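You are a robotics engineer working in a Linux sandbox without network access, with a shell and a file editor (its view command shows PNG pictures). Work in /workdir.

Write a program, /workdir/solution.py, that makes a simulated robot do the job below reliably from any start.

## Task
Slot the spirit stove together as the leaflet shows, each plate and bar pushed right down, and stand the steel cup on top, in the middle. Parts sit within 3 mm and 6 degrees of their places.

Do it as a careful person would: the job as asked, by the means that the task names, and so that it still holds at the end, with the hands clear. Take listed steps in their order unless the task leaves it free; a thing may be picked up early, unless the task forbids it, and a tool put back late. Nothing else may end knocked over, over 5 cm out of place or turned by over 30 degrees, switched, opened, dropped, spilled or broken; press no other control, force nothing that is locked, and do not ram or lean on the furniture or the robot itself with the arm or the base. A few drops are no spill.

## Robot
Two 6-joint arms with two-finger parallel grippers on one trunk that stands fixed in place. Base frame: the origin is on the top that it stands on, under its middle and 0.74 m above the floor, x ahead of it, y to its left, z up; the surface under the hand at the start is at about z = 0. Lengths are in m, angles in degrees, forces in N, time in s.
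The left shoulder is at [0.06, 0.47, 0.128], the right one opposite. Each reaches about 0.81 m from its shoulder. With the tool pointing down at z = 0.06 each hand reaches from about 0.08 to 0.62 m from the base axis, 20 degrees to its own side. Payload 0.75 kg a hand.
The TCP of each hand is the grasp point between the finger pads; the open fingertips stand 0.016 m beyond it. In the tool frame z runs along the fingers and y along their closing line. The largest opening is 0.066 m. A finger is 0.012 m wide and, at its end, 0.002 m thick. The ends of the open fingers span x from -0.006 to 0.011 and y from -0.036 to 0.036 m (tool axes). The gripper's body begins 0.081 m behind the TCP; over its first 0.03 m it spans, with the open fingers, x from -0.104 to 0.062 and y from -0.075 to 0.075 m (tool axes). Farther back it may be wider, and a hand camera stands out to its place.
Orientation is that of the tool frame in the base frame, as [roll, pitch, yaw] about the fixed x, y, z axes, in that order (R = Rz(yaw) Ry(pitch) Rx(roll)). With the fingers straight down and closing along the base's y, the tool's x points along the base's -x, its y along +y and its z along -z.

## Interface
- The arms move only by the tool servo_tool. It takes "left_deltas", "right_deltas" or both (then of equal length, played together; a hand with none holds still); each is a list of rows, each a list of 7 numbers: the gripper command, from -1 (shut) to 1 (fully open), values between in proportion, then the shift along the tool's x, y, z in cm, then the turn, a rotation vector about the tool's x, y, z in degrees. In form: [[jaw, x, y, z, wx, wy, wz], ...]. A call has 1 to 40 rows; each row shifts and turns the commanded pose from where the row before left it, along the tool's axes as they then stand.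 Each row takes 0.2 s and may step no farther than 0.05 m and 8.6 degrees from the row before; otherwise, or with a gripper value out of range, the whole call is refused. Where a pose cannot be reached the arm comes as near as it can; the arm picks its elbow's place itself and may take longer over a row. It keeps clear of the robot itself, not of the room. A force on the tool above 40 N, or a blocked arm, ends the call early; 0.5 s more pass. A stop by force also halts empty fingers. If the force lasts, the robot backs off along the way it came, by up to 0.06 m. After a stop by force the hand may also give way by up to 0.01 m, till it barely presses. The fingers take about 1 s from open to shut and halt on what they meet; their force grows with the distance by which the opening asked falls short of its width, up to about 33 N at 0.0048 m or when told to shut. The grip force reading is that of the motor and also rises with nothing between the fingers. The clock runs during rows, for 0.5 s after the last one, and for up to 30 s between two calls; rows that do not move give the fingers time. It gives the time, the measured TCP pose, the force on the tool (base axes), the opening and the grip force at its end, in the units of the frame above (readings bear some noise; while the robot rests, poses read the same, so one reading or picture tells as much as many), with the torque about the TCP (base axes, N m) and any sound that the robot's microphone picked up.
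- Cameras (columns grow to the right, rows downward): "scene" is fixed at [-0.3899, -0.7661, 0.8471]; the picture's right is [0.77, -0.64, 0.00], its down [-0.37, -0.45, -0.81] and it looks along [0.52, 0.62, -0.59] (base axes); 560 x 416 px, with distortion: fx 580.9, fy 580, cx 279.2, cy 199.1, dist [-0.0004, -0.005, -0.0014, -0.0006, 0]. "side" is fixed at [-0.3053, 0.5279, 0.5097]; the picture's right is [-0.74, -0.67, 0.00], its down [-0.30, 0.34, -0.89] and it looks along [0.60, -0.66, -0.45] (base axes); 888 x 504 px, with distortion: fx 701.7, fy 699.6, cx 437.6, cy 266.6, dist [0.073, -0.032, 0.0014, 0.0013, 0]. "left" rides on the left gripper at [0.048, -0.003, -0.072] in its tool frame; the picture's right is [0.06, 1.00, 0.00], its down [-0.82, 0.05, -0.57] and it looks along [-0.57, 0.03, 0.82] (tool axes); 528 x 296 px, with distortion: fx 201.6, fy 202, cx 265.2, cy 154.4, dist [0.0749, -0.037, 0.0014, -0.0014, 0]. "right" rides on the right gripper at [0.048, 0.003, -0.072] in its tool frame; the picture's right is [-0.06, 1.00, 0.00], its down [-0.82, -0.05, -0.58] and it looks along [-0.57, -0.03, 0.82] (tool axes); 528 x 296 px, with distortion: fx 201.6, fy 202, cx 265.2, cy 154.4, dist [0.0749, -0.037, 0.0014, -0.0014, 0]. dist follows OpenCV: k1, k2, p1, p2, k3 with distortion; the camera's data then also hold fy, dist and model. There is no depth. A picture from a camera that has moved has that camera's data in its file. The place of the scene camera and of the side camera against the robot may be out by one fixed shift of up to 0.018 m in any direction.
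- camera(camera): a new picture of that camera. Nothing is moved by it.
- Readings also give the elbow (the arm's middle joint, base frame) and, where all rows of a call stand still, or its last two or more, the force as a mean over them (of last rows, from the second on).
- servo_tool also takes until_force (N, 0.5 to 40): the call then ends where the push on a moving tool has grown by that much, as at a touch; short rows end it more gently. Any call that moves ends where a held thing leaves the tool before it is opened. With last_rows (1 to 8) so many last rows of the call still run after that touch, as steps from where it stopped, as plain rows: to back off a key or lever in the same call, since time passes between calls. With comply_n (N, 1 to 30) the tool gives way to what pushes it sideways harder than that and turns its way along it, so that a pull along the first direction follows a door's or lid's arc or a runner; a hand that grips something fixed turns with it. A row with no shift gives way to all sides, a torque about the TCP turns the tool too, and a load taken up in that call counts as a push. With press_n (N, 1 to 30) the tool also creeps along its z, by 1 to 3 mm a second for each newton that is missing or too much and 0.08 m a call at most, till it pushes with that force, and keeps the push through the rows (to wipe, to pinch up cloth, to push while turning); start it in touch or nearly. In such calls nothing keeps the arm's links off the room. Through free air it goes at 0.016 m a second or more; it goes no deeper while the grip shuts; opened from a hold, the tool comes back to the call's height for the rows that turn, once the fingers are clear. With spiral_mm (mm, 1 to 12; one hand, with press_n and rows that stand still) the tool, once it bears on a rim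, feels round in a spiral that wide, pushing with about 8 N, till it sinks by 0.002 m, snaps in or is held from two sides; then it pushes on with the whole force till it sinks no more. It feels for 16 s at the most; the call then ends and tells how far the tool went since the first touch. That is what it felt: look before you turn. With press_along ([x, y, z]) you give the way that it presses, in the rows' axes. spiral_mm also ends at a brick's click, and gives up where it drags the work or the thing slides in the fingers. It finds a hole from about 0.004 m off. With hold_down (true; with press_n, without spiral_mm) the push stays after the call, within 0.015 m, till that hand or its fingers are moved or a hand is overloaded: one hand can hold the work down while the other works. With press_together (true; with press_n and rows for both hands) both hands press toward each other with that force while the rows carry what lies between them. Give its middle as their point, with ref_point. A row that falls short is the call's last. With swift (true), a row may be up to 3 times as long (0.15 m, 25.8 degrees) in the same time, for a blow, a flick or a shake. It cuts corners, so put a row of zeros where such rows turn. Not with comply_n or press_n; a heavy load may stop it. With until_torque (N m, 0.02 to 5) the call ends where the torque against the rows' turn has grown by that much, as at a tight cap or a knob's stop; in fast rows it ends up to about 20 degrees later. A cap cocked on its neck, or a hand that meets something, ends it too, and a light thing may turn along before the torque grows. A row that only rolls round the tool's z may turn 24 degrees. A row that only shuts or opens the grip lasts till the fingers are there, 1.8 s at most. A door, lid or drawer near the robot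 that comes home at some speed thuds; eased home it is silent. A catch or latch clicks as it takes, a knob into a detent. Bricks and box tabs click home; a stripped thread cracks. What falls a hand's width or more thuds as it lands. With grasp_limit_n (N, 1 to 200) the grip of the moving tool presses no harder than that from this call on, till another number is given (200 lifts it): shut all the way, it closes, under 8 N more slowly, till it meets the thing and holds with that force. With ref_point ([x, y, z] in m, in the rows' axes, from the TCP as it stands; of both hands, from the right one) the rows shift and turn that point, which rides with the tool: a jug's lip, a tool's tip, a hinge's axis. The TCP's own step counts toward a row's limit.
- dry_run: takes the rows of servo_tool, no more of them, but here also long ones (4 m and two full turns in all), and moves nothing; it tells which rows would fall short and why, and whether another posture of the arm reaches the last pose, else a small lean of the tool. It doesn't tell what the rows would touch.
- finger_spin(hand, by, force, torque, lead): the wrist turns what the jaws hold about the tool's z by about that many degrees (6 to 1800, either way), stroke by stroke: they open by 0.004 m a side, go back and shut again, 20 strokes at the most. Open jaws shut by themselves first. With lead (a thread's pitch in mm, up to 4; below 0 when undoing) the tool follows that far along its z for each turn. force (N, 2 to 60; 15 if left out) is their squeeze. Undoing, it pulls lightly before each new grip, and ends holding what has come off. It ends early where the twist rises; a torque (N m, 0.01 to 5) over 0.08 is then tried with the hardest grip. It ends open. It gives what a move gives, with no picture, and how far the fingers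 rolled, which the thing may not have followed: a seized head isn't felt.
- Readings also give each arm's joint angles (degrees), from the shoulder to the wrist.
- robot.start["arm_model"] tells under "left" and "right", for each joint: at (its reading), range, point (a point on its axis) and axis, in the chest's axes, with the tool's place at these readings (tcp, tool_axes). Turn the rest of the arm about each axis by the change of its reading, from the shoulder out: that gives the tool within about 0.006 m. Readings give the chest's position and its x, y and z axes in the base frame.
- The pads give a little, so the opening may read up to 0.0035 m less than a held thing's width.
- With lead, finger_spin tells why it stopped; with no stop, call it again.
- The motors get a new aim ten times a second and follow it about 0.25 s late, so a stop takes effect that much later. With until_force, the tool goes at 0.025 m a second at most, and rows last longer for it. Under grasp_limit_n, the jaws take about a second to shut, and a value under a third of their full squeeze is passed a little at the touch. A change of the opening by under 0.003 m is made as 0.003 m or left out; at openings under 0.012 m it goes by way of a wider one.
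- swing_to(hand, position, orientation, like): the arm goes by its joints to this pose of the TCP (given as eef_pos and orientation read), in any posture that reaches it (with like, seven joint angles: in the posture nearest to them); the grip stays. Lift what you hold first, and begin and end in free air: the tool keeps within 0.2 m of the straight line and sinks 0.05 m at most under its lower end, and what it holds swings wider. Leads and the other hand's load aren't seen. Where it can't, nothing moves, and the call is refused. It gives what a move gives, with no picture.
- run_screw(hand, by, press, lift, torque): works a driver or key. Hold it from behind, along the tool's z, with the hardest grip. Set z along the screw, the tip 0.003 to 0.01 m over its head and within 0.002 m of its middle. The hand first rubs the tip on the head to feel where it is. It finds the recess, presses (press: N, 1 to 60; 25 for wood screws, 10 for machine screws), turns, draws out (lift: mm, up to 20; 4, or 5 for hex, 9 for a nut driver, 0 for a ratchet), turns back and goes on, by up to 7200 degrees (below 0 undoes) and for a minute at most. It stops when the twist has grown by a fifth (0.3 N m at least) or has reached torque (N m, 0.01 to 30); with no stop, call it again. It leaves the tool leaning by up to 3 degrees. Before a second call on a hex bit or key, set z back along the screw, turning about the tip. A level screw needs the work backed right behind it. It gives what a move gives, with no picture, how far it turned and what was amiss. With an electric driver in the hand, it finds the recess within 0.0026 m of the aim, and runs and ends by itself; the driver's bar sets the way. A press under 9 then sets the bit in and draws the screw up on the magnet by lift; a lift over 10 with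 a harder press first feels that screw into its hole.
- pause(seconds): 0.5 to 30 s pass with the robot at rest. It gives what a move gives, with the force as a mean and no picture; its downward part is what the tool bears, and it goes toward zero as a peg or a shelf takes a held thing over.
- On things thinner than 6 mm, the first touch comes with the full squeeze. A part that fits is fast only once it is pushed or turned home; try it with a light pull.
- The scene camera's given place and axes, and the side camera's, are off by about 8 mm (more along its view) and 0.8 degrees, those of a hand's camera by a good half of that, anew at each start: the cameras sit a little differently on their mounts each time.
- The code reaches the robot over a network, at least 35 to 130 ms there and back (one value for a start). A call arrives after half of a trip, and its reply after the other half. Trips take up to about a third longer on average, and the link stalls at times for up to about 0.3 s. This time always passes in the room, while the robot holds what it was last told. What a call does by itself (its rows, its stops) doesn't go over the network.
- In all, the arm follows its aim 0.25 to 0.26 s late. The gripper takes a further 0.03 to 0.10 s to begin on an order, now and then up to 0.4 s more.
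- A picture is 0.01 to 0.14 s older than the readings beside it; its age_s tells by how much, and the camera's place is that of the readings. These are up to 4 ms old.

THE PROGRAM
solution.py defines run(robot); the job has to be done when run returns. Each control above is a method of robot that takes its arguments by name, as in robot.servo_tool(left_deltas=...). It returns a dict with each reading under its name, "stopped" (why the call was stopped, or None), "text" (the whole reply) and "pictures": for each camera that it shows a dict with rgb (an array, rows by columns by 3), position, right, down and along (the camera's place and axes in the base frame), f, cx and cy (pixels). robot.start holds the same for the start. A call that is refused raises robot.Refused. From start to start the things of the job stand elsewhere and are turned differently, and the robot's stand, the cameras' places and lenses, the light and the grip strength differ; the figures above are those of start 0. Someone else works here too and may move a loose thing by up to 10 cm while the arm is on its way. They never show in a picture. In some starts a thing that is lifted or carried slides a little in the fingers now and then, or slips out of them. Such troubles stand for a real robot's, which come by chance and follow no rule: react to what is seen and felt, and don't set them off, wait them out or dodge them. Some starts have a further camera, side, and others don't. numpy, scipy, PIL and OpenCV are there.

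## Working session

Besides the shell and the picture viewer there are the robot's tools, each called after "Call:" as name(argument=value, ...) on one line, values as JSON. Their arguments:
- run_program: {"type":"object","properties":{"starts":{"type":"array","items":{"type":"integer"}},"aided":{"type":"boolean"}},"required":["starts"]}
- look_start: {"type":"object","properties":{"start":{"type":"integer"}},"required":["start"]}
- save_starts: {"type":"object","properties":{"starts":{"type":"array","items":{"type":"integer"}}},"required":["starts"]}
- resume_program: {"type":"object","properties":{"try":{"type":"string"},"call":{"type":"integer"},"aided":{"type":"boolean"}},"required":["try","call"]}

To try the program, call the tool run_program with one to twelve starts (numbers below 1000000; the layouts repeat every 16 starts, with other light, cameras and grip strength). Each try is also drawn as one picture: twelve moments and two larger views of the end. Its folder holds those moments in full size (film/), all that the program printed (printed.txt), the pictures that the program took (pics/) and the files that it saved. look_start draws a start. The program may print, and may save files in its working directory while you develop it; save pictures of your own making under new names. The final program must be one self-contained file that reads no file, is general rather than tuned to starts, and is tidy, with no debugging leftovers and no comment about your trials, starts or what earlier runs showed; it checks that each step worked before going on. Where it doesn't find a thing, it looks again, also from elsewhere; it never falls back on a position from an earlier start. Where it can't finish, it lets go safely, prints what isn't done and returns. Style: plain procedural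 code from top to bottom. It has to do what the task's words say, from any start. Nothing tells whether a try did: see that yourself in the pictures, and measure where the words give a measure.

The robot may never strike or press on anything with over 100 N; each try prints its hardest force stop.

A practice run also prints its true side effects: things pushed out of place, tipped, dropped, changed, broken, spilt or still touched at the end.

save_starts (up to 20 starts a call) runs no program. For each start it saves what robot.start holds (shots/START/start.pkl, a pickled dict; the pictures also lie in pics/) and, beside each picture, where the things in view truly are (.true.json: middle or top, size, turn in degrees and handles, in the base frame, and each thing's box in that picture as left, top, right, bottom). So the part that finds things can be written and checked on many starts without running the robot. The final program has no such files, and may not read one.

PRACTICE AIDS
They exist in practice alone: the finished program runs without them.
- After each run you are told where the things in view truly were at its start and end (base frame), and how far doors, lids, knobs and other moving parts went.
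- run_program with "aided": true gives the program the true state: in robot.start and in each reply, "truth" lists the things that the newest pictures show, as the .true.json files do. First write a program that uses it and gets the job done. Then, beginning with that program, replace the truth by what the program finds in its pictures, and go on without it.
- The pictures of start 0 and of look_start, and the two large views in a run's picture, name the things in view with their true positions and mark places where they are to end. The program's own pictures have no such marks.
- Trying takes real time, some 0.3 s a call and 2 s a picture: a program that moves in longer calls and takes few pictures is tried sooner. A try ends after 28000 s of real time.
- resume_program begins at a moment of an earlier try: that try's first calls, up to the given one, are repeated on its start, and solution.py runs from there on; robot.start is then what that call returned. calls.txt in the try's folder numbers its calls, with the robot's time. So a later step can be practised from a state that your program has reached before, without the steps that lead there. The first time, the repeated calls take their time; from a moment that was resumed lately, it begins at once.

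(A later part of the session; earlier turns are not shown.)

```bash
cd /workdir && ls && wc -l src/* dev/* && cat dev/build.sh dev/hook.py
```

```text
dev
pics
runs
shots
solution.py
src
start0
v
      203 src/a_geometry.py
      167 src/b_belief.py
      290 src/c_vision.py
      222 src/d_motion.py
      121 src/e_plan.py
      259 src/f_job.py
       42 dev/base0.py
       16 dev/base1.py
        4 dev/build.sh
       32 dev/e1.py
       29 dev/e2.py
       54 dev/e3.py
       44 dev/e4.py
       37 dev/e5.py
       35 dev/e6.py
        8 dev/f1.py
       56 dev/f2.py
       83 dev/fit1.py
       10 dev/g1.py
       15 dev/g2.py
       12 dev/g3.py
       21 dev/geo.py
       66 dev/gfit.py
       57 dev/hook.py
       39 dev/k1.py
       12 dev/k2.py
       12 dev/k3.py
       15 dev/k4.py
       26 dev/kin.py
       13 dev/m1.py
        8 dev/m2.py
       16 dev/mont.py
   449968 dev/panviews.pkl
       26 dev/r1.py
       29 dev/r2.py
       20 dev/r3.py
      149 dev/shapes.py
       24 dev/t1.py
       30 dev/t2.py
   452270 total
#!/bin/bash
cd /workdir; cat src/[a-f]_*.py > solution.py
[ "$1" = dev ] && cat dev/hook.py >> solution.py
python3 -m py_compile solution.py && rm -rf __pycache__; wc -l solution.py


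# ================================================================ development hook
import pickle as _pk, time as _tm, traceback as _tb, sys as _sys
np.set_printoptions(precision=1, suppress=True, linewidth=200)
_REC=[];_OUT=[];_CUR={}
def _say(*a):
    s='%3d %6.1f '%(len(_REC),_CUR.get('t',0))+' '.join(str(x) for x in a);_OUT.append(s)
    if _CUR.get('echo'): print(s)
class _Robot:
    def __init__(s,r): s.r=r;s.start=r.start;s.Refused=getattr(r,'Refused',Exception)
    def __getattr__(s,n):
        def f(**k):
            o=getattr(s.r,n)(**k);_REC.append((n,k,o));_CUR['t']=o.get('time',_CUR.get('t',0))
            if 'truth' in o and n=='camera': _CUR['truth']=o['truth']
            if o.get('stopped'): _say('STOPPED',o['stopped'])
            return o
        return f
def _wrap(name,show):
    f=globals()[name]
    def g(*a,**k):
        if show is None: _say('>',name,*[x for x in a if isinstance(x,(str,float,int))]);return f(*a,**k)
        o=f(*a,**k);s=show(o,*a,**k)
        if s:_say(s)
        return o
    globals()[name]=g
def _tw(t): return np.r_[t[:3]/DEG,t[3:]]
def _sf(o,shot,name,*a):
    if _CUR.get('draw'): _CUR['draw'](shot,name,o)
    return '    fit %s/%s share %.2f len %d tw %s'%(shot['hand'],name,o['share'],o['length'],_tw(o['twist']))
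_wrap('fit_thing',_sf)
_wrap('detect',lambda o,s,n:'detect %s %s %s'%(n,o,np.r_[where(n)[:2,3],twist_of(where(n))[2]/DEG] if o else ''))
_wrap('plan',lambda o,n,s:'plan %s cost %.1f %s'%(n,o['cost'],' '.join([o.get('taker',''),o.get('setter','')]+['%s/%.0f'%(moved(o[k],PINCH),np.degrees(np.arcsin(o[k][0,2]))) for k in('grip','next_grip') if k in o])))
def _ss(o,h,goal,*a,**k):
    T=where(h+' gripper');e=twist_of(T@inv(goal))[:3]/DEG
    return '    steer %s z %.1f err %s rot %s Fz %.1f w %.1f'%(h,goal[2,3],T[:3,3]-goal[:3,3],e,ARMS[h]['push'],ARMS[h]['width'])
_wrap('steer',_ss)
_wrap('travel',lambda o,h,g:'  travel %s q %s at %s err %s'%(h,g/DEG,where(h+' gripper')[:3,3],arm_frames(h,STATE['joints'][h])[-1,:3,3]-arm_frames(h,g)[-1,:3,3]))
_wrap('set_jaws',lambda o,h,w:'  jaws %s %s -> %.1f'%(h,w,ARMS[h]['width']))
_wrap('offset',lambda o,n,g:'  offset %s %s'%(n,np.array(o)))
_wrap('lower_until_pressed',lambda o,*a:'  pressed at %.1f'%o)
_wrap('set_down',lambda o,h,n,*a:'SET %s %s'%(n,_tw(twist_of(inv(THINGS[n]['seat'])@THINGS[n]['pose']))))
for _n in('take','pass_over','set_down','survey','go_and_watch','push_home','recover'):
    if _n in globals(): _wrap(_n,None)
_Setback=Setback.__init__
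def _si(s,m): _say('SETBACK',m);_Setback(s,m)
Setback.__init__=_si
_run=run
def run(robot):
    t0=_tm.process_time()
    try: _run(_Robot(robot))
    except Exception: _say(_tb.format_exc());print(_tb.format_exc()[-400:])
    finally:
        _say('cal',[(h,ARMS[h]['error']/DEG) for h in HANDS],'cpu',_tm.process_time()-t0)
        if not _CUR.get('echo'):
            open('log.txt','w').write('\n'.join(_OUT)+'\n');_pk.dump((robot.start,_REC),open('rec.pkl','wb'))
            print('\n'.join(s[:150] for s in _OUT if 'SETBACK' in s))
```

```bash
cd /workdir && cat src/a_geometry.py src/b_belief.py
```

```text
"""Slots the spirit stove together and stands the cup on it.

The hand cameras find the things by colour and measure them by fitting edge models. A Kalman
filter joins these measurements into the places of the things and the errors of the two arms.
One hand carries each part while the other watches it go in. Lengths are in mm, angles in
radians, and poses are 4 x 4 matrices.
"""
import cv2
import numpy as np
from numpy.linalg import inv, norm
from scipy.spatial.transform import Rotation

DEG = np.pi / 180
HANDS = ('left', 'right')
OTHER = {'left': 'right', 'right': 'left'}
ARMS = {}
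THINGS = {}
STATE = {}


# ---------------------------------------------------------------- poses

def pose(x=0, y=0, z=0, yaw=0, pitch=0):
    c, s, cp, sp = np.cos(yaw), np.sin(yaw), np.cos(pitch), np.sin(pitch)
    return np.array([[c * cp, -s, c * sp, x], [s * cp, c, s * sp, y], [-sp, 0, cp, z], [0, 0, 0, 1]])


def displaced(twist):
    """The pose for a rotation vector followed by a shift, six numbers in all."""
    T = pose(*twist[3:])
    T[:3, :3] = Rotation.from_rotvec(twist[:3]).as_matrix()
    return T


def twist_of(T):
    return np.r_[Rotation.from_matrix(T[:3, :3]).as_rotvec(), T[:3, 3]]


def adjoint(T):
    """Turns a small twist in the frame T into one in the frame that T is given in."""
    A = np.zeros((6, 6))
    A[:3, :3] = A[3:, 3:] = T[:3, :3]
    A[3:, :3] = np.cross(T[:3, 3], T[:3, :3].T).T
    return A


def moved(T, points):
    return points @ T[:3, :3].T + T[:3, 3]


def spread(turn, shift):
    """Covariance of a twist from its deviations in degrees and mm."""
    return np.diag(np.r_[np.ones(3) * turn * DEG, np.ones(3) * shift] ** 2)


# ---------------------------------------------------------------- shapes

def grid(xs, ys, zs):
    return np.stack(np.meshgrid(xs, ys, zs), -1).reshape(-1, 3).astype(float)


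def around(radius, z, count=40):
    a = np.arange(count) * 2 * np.pi / count
    return np.c_[radius * np.cos(a), radius * np.sin(a), np.full(count, z)]


def loop(points):
    return list(np.stack([points, np.roll(points, -1, 0)], 1))


def circles(*sizes):
    return [edge for radius, z in sizes for edge in loop(around(radius, z))]


def rectangle(x, y):
    return [(-x, -y), (x, -y), (x, y), (-x, y)]


def prism(outline, axis, low, high):
    a, b = (np.insert(np.array(outline, float), axis, end, 1) for end in (low, high))
    return loop(a) + loop(b) + list(np.stack([a, b], 1))


def make_shape(size, edges, boxes=(), tubes=(), marks=(), turns=2, tinted=False):
    """A model: half length, half width and height; edges; solid boxes and tubes (inner and outer
    radius, foot, top); colour marks (colour, weight, points); in how many turns it looks alike."""
    return dict(size=np.array(size, float), edges=np.array(edges, float), tubes=tubes, marks=marks, turns=turns,
                boxes=np.sort(np.array(boxes, float).reshape(-1, 2, 3), 1), tinted=tinted)


def channels(places, half, foot, top):
    """Edges and boxes of the pairs of chamfered rails that a plate stands between."""
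    edges, boxes = [], []
    for y in places:
        for s in (-1, 1):
            section = [(1.8, foot), (1.8, top - 2), (3.8, top), (6.9, top), (6.9, foot)]
            edges += prism([(y + s * a, z) for a, z in section], 0, -half, half)
            boxes += [[(-half, y + s * a, foot), (half, y + s * 6.9, z)] for a, z in section[1:3]]
    return edges, boxes


def pan_shape():
    edges, boxes = channels((-60, 60), 30, 6, 22)
    edges += prism(rectangle(71, 81.5), 2, 0, 14)
    edges += circles((32.8, 6), (32.8, 13), (30.8, 13), (28.7, 11), (28.7, 6))
    for inset, z in ((3, 14), (5, 12), (5, 6)):
        edges += loop(np.insert(rectangle(71 - inset, 81.5 - inset), 2, z, 1))
        for s in (-1, 1):
            boxes += [[(s * 71, -81.5, 0), (s * (71 - inset), 81.5, z)], [(-71, s * 81.5, 0), (71, s * (81.5 - inset), z)]]
    boxes += [[(-71, -81.5, 0), (71, 81.5, 6)]]
    along = np.linspace(-1, 1, 5)
    inside = np.r_[grid(along * 65, (-76, 76), 10), grid((-65, 65), along * 76, 10), grid((-40, 40), (-40, 0, 40), 10)]
    outside = np.r_[grid(along * 65, (-90, 90), 10), grid((-80, 80), along * 76, 10)]
    return make_shape((71, 81.5, 16), edges, boxes, [(30.8, 32.8, 0, 13), (28.7, 32.8, 0, 11)],
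                      [('dark', 1, inside), ('dark', -1, outside)], tinted=True)


def rack_shape():
    edges, boxes = channels((-50, 0, 50), 54.8, 12, 21)
    return make_shape((55, 70, 21), edges + prism(rectangle(54.8, 69.8), 2, 0, 12), boxes + [[(-55, -70, 0), (55, 70, 12)]])


def plate_shape(half, height, colour, top, bottom, holes=()):
    """A plate 3 mm thick with chamfered cuts (middle, half width, depth) in its top and bottom."""
    def side(cuts):
        points = [(-half, 0)]
        for x, w, d in cuts:
            points += [(x - w - 2, 0), (x - w, 2), (x - w, d), (x + w, d), (x + w, 2), (x + w + 2, 0)]
        return points + [(half, 0)]

    outline = side(bottom) + [(x, height - z) for x, z in side(top)[::-1]]
    edges = prism(outline, 1, -1.5, 1.5)
    edges += [e for x, z in holes for y in (-1.5, 1.5) for e in loop(around(4, y, 10)[:, [0, 2, 1]] + (x, 0, z))]
    xs = sorted({round(x, 2) for x, z in outline})
    boxes = []
        low, high = (np.interp((a + b) / 2, *zip(*side(cuts))) for cuts in (bottom, top))
        boxes.append([(max(a - 0.2, -half), -1.5, low), (min(b + 0.2, half), 1.5, height - high)])
    xs, zs = np.linspace(5 - half, half - 5, 8), (height - 2, height * 0.6)
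    if colour == 'grey':
        marks = [(colour, 0.5, grid(xs, 0, height))]
    else:
        marks = [(colour, 1, grid(xs, 0, zs)), (colour, -0.5, grid((-half - 7, half + 7), 0, zs))]
    return make_shape((half, 1.5, height), edges, boxes, marks=marks)


def make_shapes():
    notch, cross = [(0, 2, 7)], [(0, 2, 13.7)]
    side = plate_shape(65, 76, 'green', [(-50, 2, 38.7), *notch, (50, 2, 38.7)], [],
                       [(x, z) for x in (-28, -14, 14, 28) for z in (32, 56)])
    return {
        'pan': pan_shape(), 'first rack': rack_shape(), 'second rack': rack_shape(),
        'first side plate': side, 'second side plate': side,
        'vent plate': plate_shape(75, 76, 'grey', notch, [(-60, 2, 38.5), (60, 2, 38.5)],
                                  [(x, z) for x in range(-36, 37, 18) for z in (22, 40)]),
        'door plate': plate_shape(75, 76, 'grey', notch, [(-60, 2, 38.5), (0, 28, 42), (60, 2, 38.5)]),
        'long bar': plate_shape(72, 26, 'red', cross, [(-60, 2, 7), (60, 2, 7)]),
        'short bar': plate_shape(62, 26, 'dark', [], [(-50, 2, 7), *cross, (50, 2, 7)]),
        'burner': make_shape((28, 28, 38), circles((28, 0), (28, 27.8), (26, 30), (21, 30), (21, 37), (19.8, 38), (14, 38)),
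                             tubes=[(0, 28, 0, 27.8), (0, 21, 30, 37), (0, 26, 27.8, 30), (0, 19.8, 37, 38)], turns=24,
                             marks=[('gold', 1, np.r_[around(22, 30, 10), around(10, 30, 4)]), ('gold', -1, around(42, 20, 12))]),
        'flame ring': make_shape((25.5, 25.5, 16), circles((25.5, 0), (25.5, 16), (22, 16), (22, 0)),
                                 tubes=[(22, 25.5, 0, 16)], turns=24,
                                 marks=[('grey', 1.5, around(23.7, 16, 24)), ('grey', -0.8, around(15, 16, 10)),
                                        ('grey', -0.8, around(33, 16, 16))]),
        'cup': make_shape((32, 32, 70), circles((32, 0), (32, 70), (30.5, 70), (30.5, 3)),
                          tubes=[(30.5, 32, 0, 70), (0, 32, 0, 3)], turns=24,
                          marks=[('grey', 1, np.r_[around(28, 70, 16), around(12, 70, 4)]), ('grey', -1, around(38, 70, 16))]),
    }


def finger_edges(width):
    """The outline of the two fingertips that the hand's own camera sees, in the tool frame."""
    one = np.array([[(13.2, 9.7, -5.2), (9, 0.8, 15.6)], [(7, 0.03, 15.6), (-1, -0.1, 15.2)],
                    [(-1, -0.1, 15.2), (-10.4, 2.4, -11.2)]]) + (0, width / 2, 0)
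    return np.r_[one, one * (1, -1, 1)]


def hand_shape(width):
    """Rough boxes round a gripper, for what it hides from the other hand's camera."""
    boxes = [[(-66, -78, -135), (64, 78, -78)], [(-106, -35, -150), (40, 35, -78)], [(-40, -40, -230), (40, 40, -130)]]
    for s in (-1, 1):
        for half, thick, z in ((9, 7, 17), (13, 13, 4), (18, 24, -12), (25, 40, -30)):
            boxes.append([(3 - half, s * (width / 2 - 1), -80), (3 + half, s * (width / 2 + thick), z)])
    return make_shape((0, 0, 0), [], boxes)


def hidden(shape, points, eye):
    """Which of the points the solid hides from the eye, all in the solid's frame."""
    d = eye - points
    d = np.where(np.abs(d) < 1e-6, 1e-6, d)
    a = (shape['boxes'][None, :, 0] + 0.15 - points[:, None]) / d[:, None]
    b = (shape['boxes'][None, :, 1] - 0.15 - points[:, None]) / d[:, None]
    out = (np.maximum(np.minimum(a, b).max(2), 0) < np.minimum(np.maximum(a, b).min(2), 1)).any(1)
    for inner, outer, foot, top in shape['tubes']:
        a, b = (foot + 0.15 - points[:, 2]) / d[:, 2], (top - 0.15 - points[:, 2]) / d[:, 2]
        a, b = np.maximum(np.minimum(a, b), 0), np.minimum(np.maximum(a, b), 1)
        nearest = np.clip(-(points[:, :2] * d[:, :2]).sum(1) / (d[:, :2] ** 2).sum(1), a, b)
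        at_a, at_b, least = (norm(points[:, :2] + t[:, None] * d[:, :2], axis=1) for t in (a, b, nearest))
        out |= (a < b) & (least < outer - 0.25) & (np.maximum(at_a, at_b) > inner + 0.15)
    return out


# ---------------------------------------------------------------- arms and what is known of them

AXES = (2, 1, 1, 2, 1, 2)
LEAST = np.array([-150, -98, 24, -110, 14, -167]) * DEG
MOST = np.array([150, 65, 168, 110, 121, 167]) * DEG


def arm_frames(hand, q):
    """The frames of waist, shoulder, elbow, forearm, wrist and tool for the joint angles q."""
    arm = ARMS[hand]
    upper, fore, tool = arm['lengths']
    frames = [pose(*arm['shoulder'], yaw=q[0])]
    for link in (pose(pitch=q[1] + arm['lean']), pose(z=upper, pitch=q[2] - arm['lean']),
                 pose(z=fore, yaw=q[3]), pose(pitch=q[4]), pose(z=tool, yaw=q[5])):
        frames.append(frames[-1] @ link)
    return np.array(frames)


def arm_joints(hand, T):
    """Joint angles for a tool pose, elbow up; the arm comes out straight if it is too far."""
    arm = ARMS[hand]
    upper, fore, tool = arm['lengths']
    w = T[:3, 3] - tool * T[:3, 2] - arm['shoulder']
    bend = np.arccos(np.clip((w @ w - upper ** 2 - fore ** 2) / (2 * upper * fore), -1, 1))
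    rise = np.arctan2(np.hypot(w[0], w[1]), w[2]) - np.arctan2(fore * np.sin(bend), upper + fore * np.cos(bend))
    waist = np.arctan2(w[1], w[0])
    R = pose(yaw=waist, pitch=rise + bend)[:3, :3].T @ T[:3, :3]
    return np.array([waist, rise - arm['lean'], bend + arm['lean'], np.arctan2(R[1, 2], R[0, 2]),
                     np.arccos(np.clip(R[2, 2], -1, 1)), np.arctan2(R[2, 1], -R[2, 0])])


def joint_screws(hand, q):
    """The twist of each joint, and the torque (N m) that the arm's weight puts on it."""
    frames = arm_frames(hand, q)
    axes, at = frames[range(6), :3, AXES], frames[:, :3, 3]
    lumps = np.array([at[2], at[3], 0.55 * at[3] + 0.45 * at[5]])
    levers = np.array([(lumps[first:] - at[j]).sum(0) for j, first in enumerate((0, 0, 1, 2, 2, 2))])
    weight = 0.009 * (axes[:, 1] * levers[:, 0] - axes[:, 0] * levers[:, 1])
    return np.c_[axes, np.cross(at, axes)].T, weight


def joint_errors(hand, q):
    """How far the joints truly stand from their readings: a fixed offset and a sag."""
    error = ARMS[hand]['error']
    return error[:6] + error[6:] * joint_screws(hand, q)[1]


def readings_for(hand, T):
    """The joint readings at which the gripper truly has the pose T."""
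    q = arm_joints(hand, T @ inv(THINGS[hand + ' gripper']['pose']))
    return q - joint_errors(hand, q)


def located(name, joints=None):
    """A thing's pose, and how it changes with the filter's numbers. Things ride on one another."""
    if name is None:
        return np.eye(4), np.zeros((6, len(STATE['cov'])))
    if name in HANDS:
        q = (joints or STATE['joints'])[name]
        screws, weight = joint_screws(name, q)
        change = located(None)[1]
        change[:, ARMS[name]['slot']] = np.c_[screws, screws * weight]
        return arm_frames(name, q + joint_errors(name, q))[-1], change
    thing = THINGS[name]
    T, change = located(thing['on'], joints)
    T = T @ thing['pose']
    change[:, thing['slot']] = adjoint(T)
    return T, change


def where(name, joints=None):
    return located(name, joints)[0]


def carried_by(name):
    return [other for other, thing in THINGS.items() if thing['on'] == name and thing['shape']]


def known(name):
    """Whether the thing, or what it rides on, has been found."""
    return name is None or name in HANDS or (THINGS[name]['pose'] is not None and known(THINGS[name]['on']))


def assign(name, on, T, cov):
    """Notes that a thing has the pose T on another, and forgets what was known of it before."""
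    thing = THINGS[name]
    thing.update(on=on, pose=T)
    STATE['cov'][thing['slot']] = STATE['cov'][:, thing['slot']] = 0
    loosen(name, cov)


def loosen(name, cov):
    slot = THINGS[name]['slot']
    STATE['cov'][slot, slot] += cov


def learn(change, pull, info):
    """Kalman update with a measurement of a twist, given in information form."""
    cov = STATE['cov']
    gain = cov @ change.T @ inv(np.eye(6) + info @ change @ cov @ change.T)
    step = gain @ pull
    cov = cov - gain @ info @ change @ cov
    STATE['cov'] = (cov + cov.T) / 2
    for arm in ARMS.values():
        arm['error'] = arm['error'] + step[arm['slot']]
    for thing in THINGS.values():
        if thing['pose'] is not None:
            thing['pose'] = thing['pose'] @ displaced(step[thing['slot']])


def age_belief(joints):
    """What the arm model leaves unexplained at a gripper fades as the posture changes."""
    for hand, arm in ARMS.items():
        gripper = THINGS[hand + ' gripper']
        keep = 0.95 * np.exp(-norm(joints[hand] - arm['seen at']) / (40 * DEG))
        arm['seen at'] = joints[hand]
        gripper['pose'] = displaced(twist_of(gripper['pose']) * keep)
        STATE['cov'][gripper['slot']] *= keep
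        STATE['cov'][:, gripper['slot']] *= keep
        loosen(hand + ' gripper', spread(0.2, 0.45) * (1 - keep ** 2))


def read_pose(reply, hand):
    T = pose(*np.array(reply[hand + '_eef_pos']) * 1000)
    T[:3, :3] = Rotation.from_euler('xyz', reply[hand + '_orientation'], degrees=True).as_matrix()
    return T


def note(reply):
    """Keeps the readings of a reply."""
    STATE['joints'] = {hand: arm_joints(hand, read_pose(reply, hand)) for hand in HANDS}
    for hand, arm in ARMS.items():
        arm.update(width=reply[hand + '_width'] * 1000, push=reply[hand + '_force'][2])
    return reply


def set_up(robot):
    start = robot.start
    shapes = make_shapes()
    names = list(shapes) + [hand + part for hand in HANDS for part in (' gripper', ' camera')]
    STATE.update(robot=robot, cov=np.zeros((24 + 6 * len(names),) * 2))
    for i, name in enumerate(names):
        THINGS[name] = dict(shape=shapes.get(name), on=None, pose=None, slot=slice(24 + 6 * i, 30 + 6 * i))
    for i, hand in enumerate(HANDS):
        model = start['arm_model'][hand]
        chain = np.array([model['point'][1], model['point'][3], model['point'][5], model['tcp']]) * 1000
        links = np.diff(chain, axis=0)
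        outward = np.cross(model['axis'][1], (0, 0, 1))
        slot = slice(12 * i, 12 * i + 12)
        ARMS[hand] = dict(shoulder=chain[0] + np.array(start['chest position']) * 1000, lengths=norm(links, axis=1),
                          lean=np.arctan2(links[0] @ outward, links[0, 2]) - model['at'][1] * DEG, slot=slot,
                          error=np.zeros(12), way=np.zeros(6), opening=66)
        ARMS[hand]['seen at'] = np.zeros(6)
        STATE['cov'][slot, slot] = np.diag((np.array([1, 1, 1, 2.2, 2.2, 2.2, 0, 0.2, 0.3, 1.5, 1.5, 0]) * DEG) ** 2)
        picture = start['pictures'][hand]
        u, _, v = np.linalg.svd(np.c_[picture['right'], picture['down'], picture['along']])
        camera = pose(*np.array(picture['position']) * 1000)
        camera[:3, :3] = u @ v
        assign(hand + ' gripper', hand, np.eye(4), spread(0.2, 0.45))
        assign(hand + ' camera', hand + ' gripper', inv(read_pose(start, hand)) @ camera, spread(0.45, np.array([3, 3, 6])))
    for rack, parts in (('first rack', ('long bar', 'first side plate', 'vent plate')),
                        ('second rack', ('short bar', 'door plate', 'second side plate'))):
        for part, y in zip(parts, (-50, 0, 50)):
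            assign(part, rack, pose(0, y, 12), spread(np.array([0.4, 0.1, 0.15]), np.array([0.7, 0.2, 0.1])))
    note(start)
```

```bash
cd /workdir && cat src/c_vision.py
```

```text
# ---------------------------------------------------------------- measuring in pictures

ON_TABLE = spread(np.array([0.08, 0.08, 40]), np.array([80, 80, 0.15]))
PUSHED = spread(np.array([0, 0, 2]), np.array([3.5, 3.5, 0]))
SHIFTED = spread(2, 2.5)


def project(shot, points):
    """Pixels of points given in the camera's frame."""
    z = np.maximum(points[..., 2], 1)
    x, y = points[..., 0] / z, points[..., 1] / z
    r = np.minimum(x * x + y * y, 2.6)
    k = shot['dist']
    scale = 1 + k[0] * r + k[1] * r * r
    return np.stack([shot['f'] * (x * scale + 2 * k[2] * x * y + k[3] * (r + 2 * x * x)) + shot['cx'],
                     shot['fy'] * (y * scale + k[2] * (r + 2 * y * y) + 2 * k[3] * x * y) + shot['cy']], -1)


def pick(image, pixels, border=cv2.BORDER_CONSTANT, blend=cv2.INTER_LINEAR):
    return cv2.remap(image, pixels.astype(np.float32), None, blend, borderMode=border)


def edge_samples(shot, shape, T, solids, gap):
    """Points every few pixels along the edges in view. T and the solids' poses are in the camera's frame."""
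    eye = inv(T)[:3, 3]
    edges = [shape['edges']]
    for _, radius, foot, top in shape['tubes'][:2]:
        for s in (-1, 1):
            a = np.arctan2(eye[1], eye[0]) + s * np.arccos(radius / max(np.hypot(eye[0], eye[1]), radius))
            edges.append([[(radius * np.cos(a), radius * np.sin(a), z) for z in (foot, top)]])
    edges = moved(T, np.concatenate(edges))
    run = edges[:, 1] - edges[:, 0]
    count = np.clip(np.round(norm(run, axis=1) * shot['f'] / norm(edges.mean(1), axis=1) / gap), 1, 80).astype(int)
    k = np.repeat(np.arange(len(edges)), count)
    step = run[k] / count[k, None]
    points = edges[k, 0] + step * (np.arange(len(k)) - np.repeat(np.cumsum(count) - count, count) + 0.5)[:, None]
    pixels = project(shot, points)
    along = project(shot, points + step / 2) - project(shot, points - step / 2)
    length = norm(along, axis=1)
    seen = (points[:, 2] > 15) & (length > 0.3) & (pick(shot['free'], pixels[None])[0] > 0.99)
    for solid, at in solids:
        back = inv(at)
        seen[seen] = ~hidden(solid, moved(back, points[seen]), back[:3, 3])
    points, length = points[seen], length[seen]
    normal = along[seen, ::-1] * (1, -1) / length[:, None]
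    inward = np.full(len(points), np.nan)
    if shape['tinted']:
        aside = np.c_[normal * points[:, 2:] / shot['f'], np.zeros(len(points))]
        before, after = (hidden(shape, moved(inv(T), 3 * (points + s * aside)), eye) for s in (-1, 1))
        inward = after.astype(float) - before
    return points, pixels[seen], normal, length, inward


def picture_edges(shot, pixels, normal, inward, reach):
    """Places and strengths of the picture's edges along each sample's normal, every half pixel.
    On the pan's outline they count only where wood gives way to grey, which shadows do not."""
    d = np.arange(-reach - 1.5, reach + 1.6, 0.5)
    line = pixels[:, None] + d[None, :, None] * normal[:, None]
    aside = normal[:, None, ::-1] * (1, -1)
    colour = sum(pick(shot['image'], line + s * aside, cv2.BORDER_REPLICATE, cv2.INTER_CUBIC) for s in (-1, 0, 1)) / 3
    colour = np.maximum(colour, 0)
    slope = norm(colour[:, 2:] - colour[:, :-2], axis=2)
    a, b, c = slope[:, 1:-3], slope[:, 2:-2], slope[:, 3:-1]
    peak = (b > a) & (b >= c)
    place = d[3:-3] + 0.25 * (a - c) / np.minimum(a - 2 * b + c, -1e-6) * peak
    strength = peak * b * b / (b * b + 0.64 * (colour[:, 3:-3].mean(2) + 4))
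    grey = np.log((colour[..., 2] + 10) / (colour[..., 0] + 10)) / 0.4
    jump = grey[:, 6:] - grey[:, :-6]
    outline, inner = np.abs(inward) == 1, inward == 0
    strength[outline] *= 0.1 + 1.4 * np.clip(jump[outline] * inward[outline, None], 0, 1)
    strength[inner] *= 0.15 + 0.85 * np.exp(-(jump[inner] / 0.7) ** 2)
    return place, strength


def nearest_edges(place, strength, reach, blur):
    """For every offset of each sample: the place and weight of the picture edge that it would take."""
    d = np.arange(-reach, reach + 0.1, 0.5)
    taken, weight = place.copy(), np.zeros_like(strength)
    most = min(int(6 * blur), len(d) - 1)
    for k in range(-most, most + 1):
        source, target = slice(max(k, 0), len(d) + min(k, 0)), slice(max(-k, 0), len(d) + min(-k, 0))
        offer = strength[:, source] * np.exp(-0.5 * ((place[:, source] - d[target]) / blur) ** 2)
        taken[:, target] = np.where(offer > weight[:, target], place[:, source], taken[:, target])
        weight[:, target] = np.maximum(offer, weight[:, target])
    weight[:, [0, -1]] = 0
    return taken, weight


def fit_edges(shot, members, T0, cov, solids=()):
    """Fits a rigid group of shapes to the picture from many starts round the pose T0.
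    Gives the twist from T0, its information, the share of edge found and the length in view."""
    rng = np.random.default_rng(0)
    size, axes = np.linalg.eigh(cov)
    root = axes * np.sqrt(np.maximum(size, 1e-12))
    x = np.zeros(6)
    for stage in range(3):
        T = T0 @ displaced(root @ x)
        placed = [(shape, T @ local) for shape, local in members]
        samples = [edge_samples(shot, shape, at, placed + list(solids), 4 if stage < 2 else 3) for shape, at in placed]
        points, pixels, normal, length, inward = (np.concatenate(column) for column in zip(*samples))
        if length.sum() < 40:
            return dict(twist=np.zeros(6), info=np.zeros((6, 6)), share=0, length=0)
        push = np.stack([((project(shot, points + e) - pixels) * normal).sum(1) * 20 for e in np.eye(3) / 20], 1)
        by_twist = np.c_[np.cross(points, push), push] @ adjoint(T)
        slope = by_twist @ root
        doubt = np.median(norm(slope, axis=1))
        if stage == 0:
            starts = np.r_[[x], rng.normal(size=(300, 6)) * 1.2]
            reach, blurs = int(np.clip(3 * doubt + 3, 6, 40)), [b for b in (6, 3.5) if b < doubt] + [2, 1.2, 0.8]
        elif stage == 1:
            near = inv(np.eye(6) + slope.T @ slope / len(slope) * 6 / min(doubt, 3) ** 2)
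            starts, reach, blurs = np.r_[[x], rng.multivariate_normal(x, near, 120)], 8, [1.2, 0.8]
        else:
            starts, reach, blurs = x[None], 3, [0.8, 0.7]
        place, strength = picture_edges(shot, pixels, normal, inward, reach)
        each = np.arange(len(slope))
        squares = (slope[:, :, None] * slope[:, None]).reshape(-1, 36)
        for blur in blurs:
            taken, weight = nearest_edges(place, strength * length[:, None] / 12, reach, blur)
            for _ in range(3):
                k = np.clip((((starts - x) @ slope.T + reach) * 2 + 0.5).astype(int), 0, 4 * reach)
                w = weight[each, k] / (0.6 * blur) ** 2
                pull = (w * (taken[each, k] + slope @ x)) @ slope
                starts = np.linalg.solve((w @ squares).reshape(-1, 6, 6) + np.eye(6), pull[..., None])[..., 0]
            order = np.argsort(0.5 * (starts ** 2).sum(1) - w.sum(1) * blur ** 2)
            starts, w = starts[order[:max(len(starts) // 2, 1)]], w[order[0]]
        x = starts[0]
    return dict(twist=root @ x, info=(by_twist * w[:, None]).T @ by_twist, length=length.sum(),
                share=w.sum() * 0.42 ** 2 * 12 / length.sum())


def free_view(shot):
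    """1 where the picture is not taken up by the hand's own fingers."""
    rows, columns = shot['rgb'].shape[:2]
    free = np.zeros((rows, columns), np.uint8)
    free[3:-3, 3:-3] = 1
    if shot['widths']:
        tips = project(shot, moved(inv(THINGS[shot['hand'] + ' camera']['pose']), finger_edges(shot['widths'][shot['hand']])))
        for (back, corner), _, (heel, pad) in tips.reshape(2, 3, 2, 2):
            knee = corner + 2.2 * (back - corner)
            out = np.array([np.sign(back[0] - corner[0]) * columns, 0])
            foot = heel + 5 * (pad - heel)
            cv2.fillPoly(free, [np.array([heel, corner, knee, knee + out, foot + out, foot]).round().astype(np.int32)], 0)
        free = cv2.erode(free, np.ones((7, 7)))
    return free.astype(np.float32)


def find_fingers(shot):
    """The fingertips tell how the camera truly sits on the gripper."""
    camera = THINGS[shot['hand'] + ' camera']
    change = located(None)[1]
    change[:, camera['slot']] = -adjoint(camera['pose'])
    cov = change @ STATE['cov'] @ change.T + spread(0.1, 0.5)
    fingers = make_shape((0, 0, 0), finger_edges(shot['widths'][shot['hand']]))
    fit = fit_edges(dict(shot, free=free_view(dict(shot, widths=None))), [(fingers, np.eye(4))], inv(camera['pose']), cov)
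    if fit['share'] > 0.65:
        learn(change, (fit['info'] + inv(cov)) @ fit['twist'] / 2, fit['info'] / 2)
    return fit['share'] > 0.65


def make_shot(hand, picture):
    shot = dict(picture, hand=hand, joints=STATE['joints'], widths={h: ARMS[h]['width'] for h in HANDS},
                image=cv2.GaussianBlur(picture['rgb'].astype(np.float32), (0, 0), 0.5))
    shot['free'] = free_view(shot)
    return shot


def fit_thing(shot, name, slack, trust=None):
    """Fits a thing, with all that rides on it, allowing it that much slack from where it should be."""
    hand, joints = shot['hand'], shot['joints']
    camera, camera_change = located(hand + ' camera', joints)
    T, change = located(name, joints)
    change = adjoint(inv(T)) @ (change - camera_change)
    cov = change @ STATE['cov'] @ change.T + slack
    if trust is not None:
        cov = inv(inv(cov) + trust)
    group = [name] + carried_by(name)
    members = [(THINGS[n]['shape'], inv(T) @ where(n, joints)) for n in group]
    solids = [(THINGS[n]['shape'], inv(camera) @ where(n, joints)) for n in THINGS
              if THINGS[n]['shape'] and n not in group and known(n)]
    solids.append((hand_shape(shot['widths'][OTHER[hand]]), inv(camera) @ where(OTHER[hand] + ' gripper', joints)))
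    fit = fit_edges(shot, members, inv(camera) @ T, cov, solids)
    return dict(fit, change=change, pull=(fit['info'] + inv(cov)) @ fit['twist'])


def measure(shot, name, slack):
    """Measures a thing where it should be. False if the picture does not show it there."""
    fit = fit_thing(shot, name, slack)
    if fit['share'] < 0.45:
        return False
    cov = fit['change'] @ STATE['cov'] @ fit['change'].T
    unmoved = inv(inv(cov) + fit['info']) @ fit['pull']
    strain = unmoved - fit['twist']
    if strain @ fit['info'] @ strain + unmoved @ inv(cov) @ unmoved > 30:
        loosen(name, slack + np.outer(fit['twist'], fit['twist']) * (np.outer(np.diag(slack), np.diag(slack)) > 0))
    learn(fit['change'], fit['pull'], fit['info'])
    return True


# ---------------------------------------------------------------- finding things by colour

CELL = 3
TABLE_X, TABLE_Y = np.arange(-60, 720, CELL), np.arange(-600, 760, CELL)


def table_view(shot, image, z):
    """An image laid out on the level plane at height z."""
    camera = where(shot['hand'] + ' camera', shot['joints'])
    points = moved(inv(camera), np.stack(np.meshgrid(TABLE_X, TABLE_Y, [z], indexing='ij'), -1)[:, :, 0])
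    return pick(image, np.where(points[..., 2:] > 15, project(shot, points), -9))


def colour_maps(shot):
    """How much each pixel has of the things' colours, judged against the wood of the table."""
    light = np.log(cv2.GaussianBlur(shot['image'], (0, 0), 0.5) + 6)
    wood = table_view(shot, shot['free'], 0) > 0.99
    wood &= (TABLE_X[:, None] > 60) & (TABLE_X[:, None] < 500)
    light = light - np.median(table_view(shot, light, 0)[wood], axis=0)
    blue, green = light[..., 2] - light[..., 0], light[..., 1] - light[..., 0]
    maps = dict(grey=blue / 0.45, dark=np.minimum(blue / 0.35, -light.mean(2) / 0.35), red=(-green - 0.15) / 0.3,
                green=np.minimum((green - 0.08) / 0.12, (green - 0.5 * blue - 0.08) / 0.15),
                gold=np.minimum((-blue - 0.25) / 0.3, (green + 0.35) / 0.15))
    return {colour: (np.clip(value, 0, 1) * shot['free']).astype(np.float32) for colour, value in maps.items()}


def likely_places(shot, name):
    """The best few (score, pose) for a thing on the table, going by its colour marks."""
    maps = colour_maps(shot)
    marks = list(THINGS[name]['shape']['marks'])
    for part in carried_by(name):
        marks += [(colour, weight, moved(THINGS[part]['pose'], points)) for colour, weight, points in THINGS[part]['shape']['marks']]
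    layers = {key: table_view(shot, maps[key[0]], key[1])
              for key in {(colour, round(p[2])) for colour, _, points in marks for p in points}}
    rim = 42
    rows, columns = len(TABLE_X) - 2 * rim, len(TABLE_Y) - 2 * rim
    best, best_yaw = np.full((rows, columns), -9.0), np.zeros((rows, columns))
    for yaw in [0] if THINGS[name]['shape']['turns'] > 2 else np.arange(0, 360, 6) * DEG:
        score = np.zeros((rows, columns), np.float32)
        for colour, weight, points in marks:
            for x, y, z in moved(pose(yaw=yaw), points):
                i, j = rim + round(x / CELL), rim + round(y / CELL)
                score += layers[colour, round(z)][i:i + rows, j:j + columns] * np.float32(weight / len(points))
        best_yaw[score > best] = yaw
        best = np.maximum(best, score)
    best /= sum(weight for _, weight, _ in marks if weight > 0) or 1
    places = []
    for _ in range(3):
        i, j = np.unravel_index(best.argmax(), best.shape)
        places.append((best[i, j], pose(TABLE_X[rim + i], TABLE_Y[rim + j], 0, best_yaw[i, j])))
        best[max(i - 8, 0):i + 9, max(j - 8, 0):j + 9] = -9
    return places


def detect(shots, name):
    """Looks for a thing all over the table in these pictures, and notes its place if it is there."""
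    thing, before = THINGS[name], dict(THINGS[name])
    others = [where(n)[:2, 3] for n in carried_by(None) if n != name and known(n)]
    places = [(score, T, shot) for shot in shots for score, T in likely_places(shot, name)
              if score > 0.2 and all(norm(T[:2, 3] - other) > 45 for other in others)]
    cov, found = STATE['cov'].copy(), []
    for score, T, shot in sorted(places, key=lambda place: -place[0])[:4]:
        assign(name, None, T, ON_TABLE)
        ray = (inv(T) @ where(shot['hand'] + ' camera', shot['joints']))[:3, 3]
        trust = np.diag([0, 0, (4 * DEG) ** -2, 0, 0, 0])
        trust[3:, 3:] = (np.eye(3) - np.outer(ray, ray) / (ray @ ray)) / 4 ** 2
        fit = fit_thing(shot, name, 0, trust)
        if fit['share'] > 0.45:
            found.append((score * fit['share'], T, shot, fit))
    if not found:
        thing.update(before)
        STATE['cov'] = cov
        return False
    _, T, shot, fit = max(found, key=lambda entry: entry[0])
    assign(name, None, T, ON_TABLE)
    age_belief(shot['joints'])
    learn(fit['change'], fit['pull'], fit['info'])
    return True


def find_handle(shot):
    """Adds up, for every direction from the cup's middle, how much it looks like the top of the handle."""
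    grey = colour_maps(shot)['grey']
    camera = inv(where(shot['hand'] + ' camera', shot['joints']))
    middle = where('cup')[:2, 3]
    for i in range(len(STATE['handle'])):
        at = camera @ pose(*middle, yaw=i * 3 * DEG)
        left, bar, right = (pick(grey, project(shot, moved(at, grid(range(37, 53, 3), y, 62)))[None]) for y in (-7, 0, 7))
        STATE['handle'][i] += np.mean(np.maximum(bar - np.maximum(left, right), 0))
```

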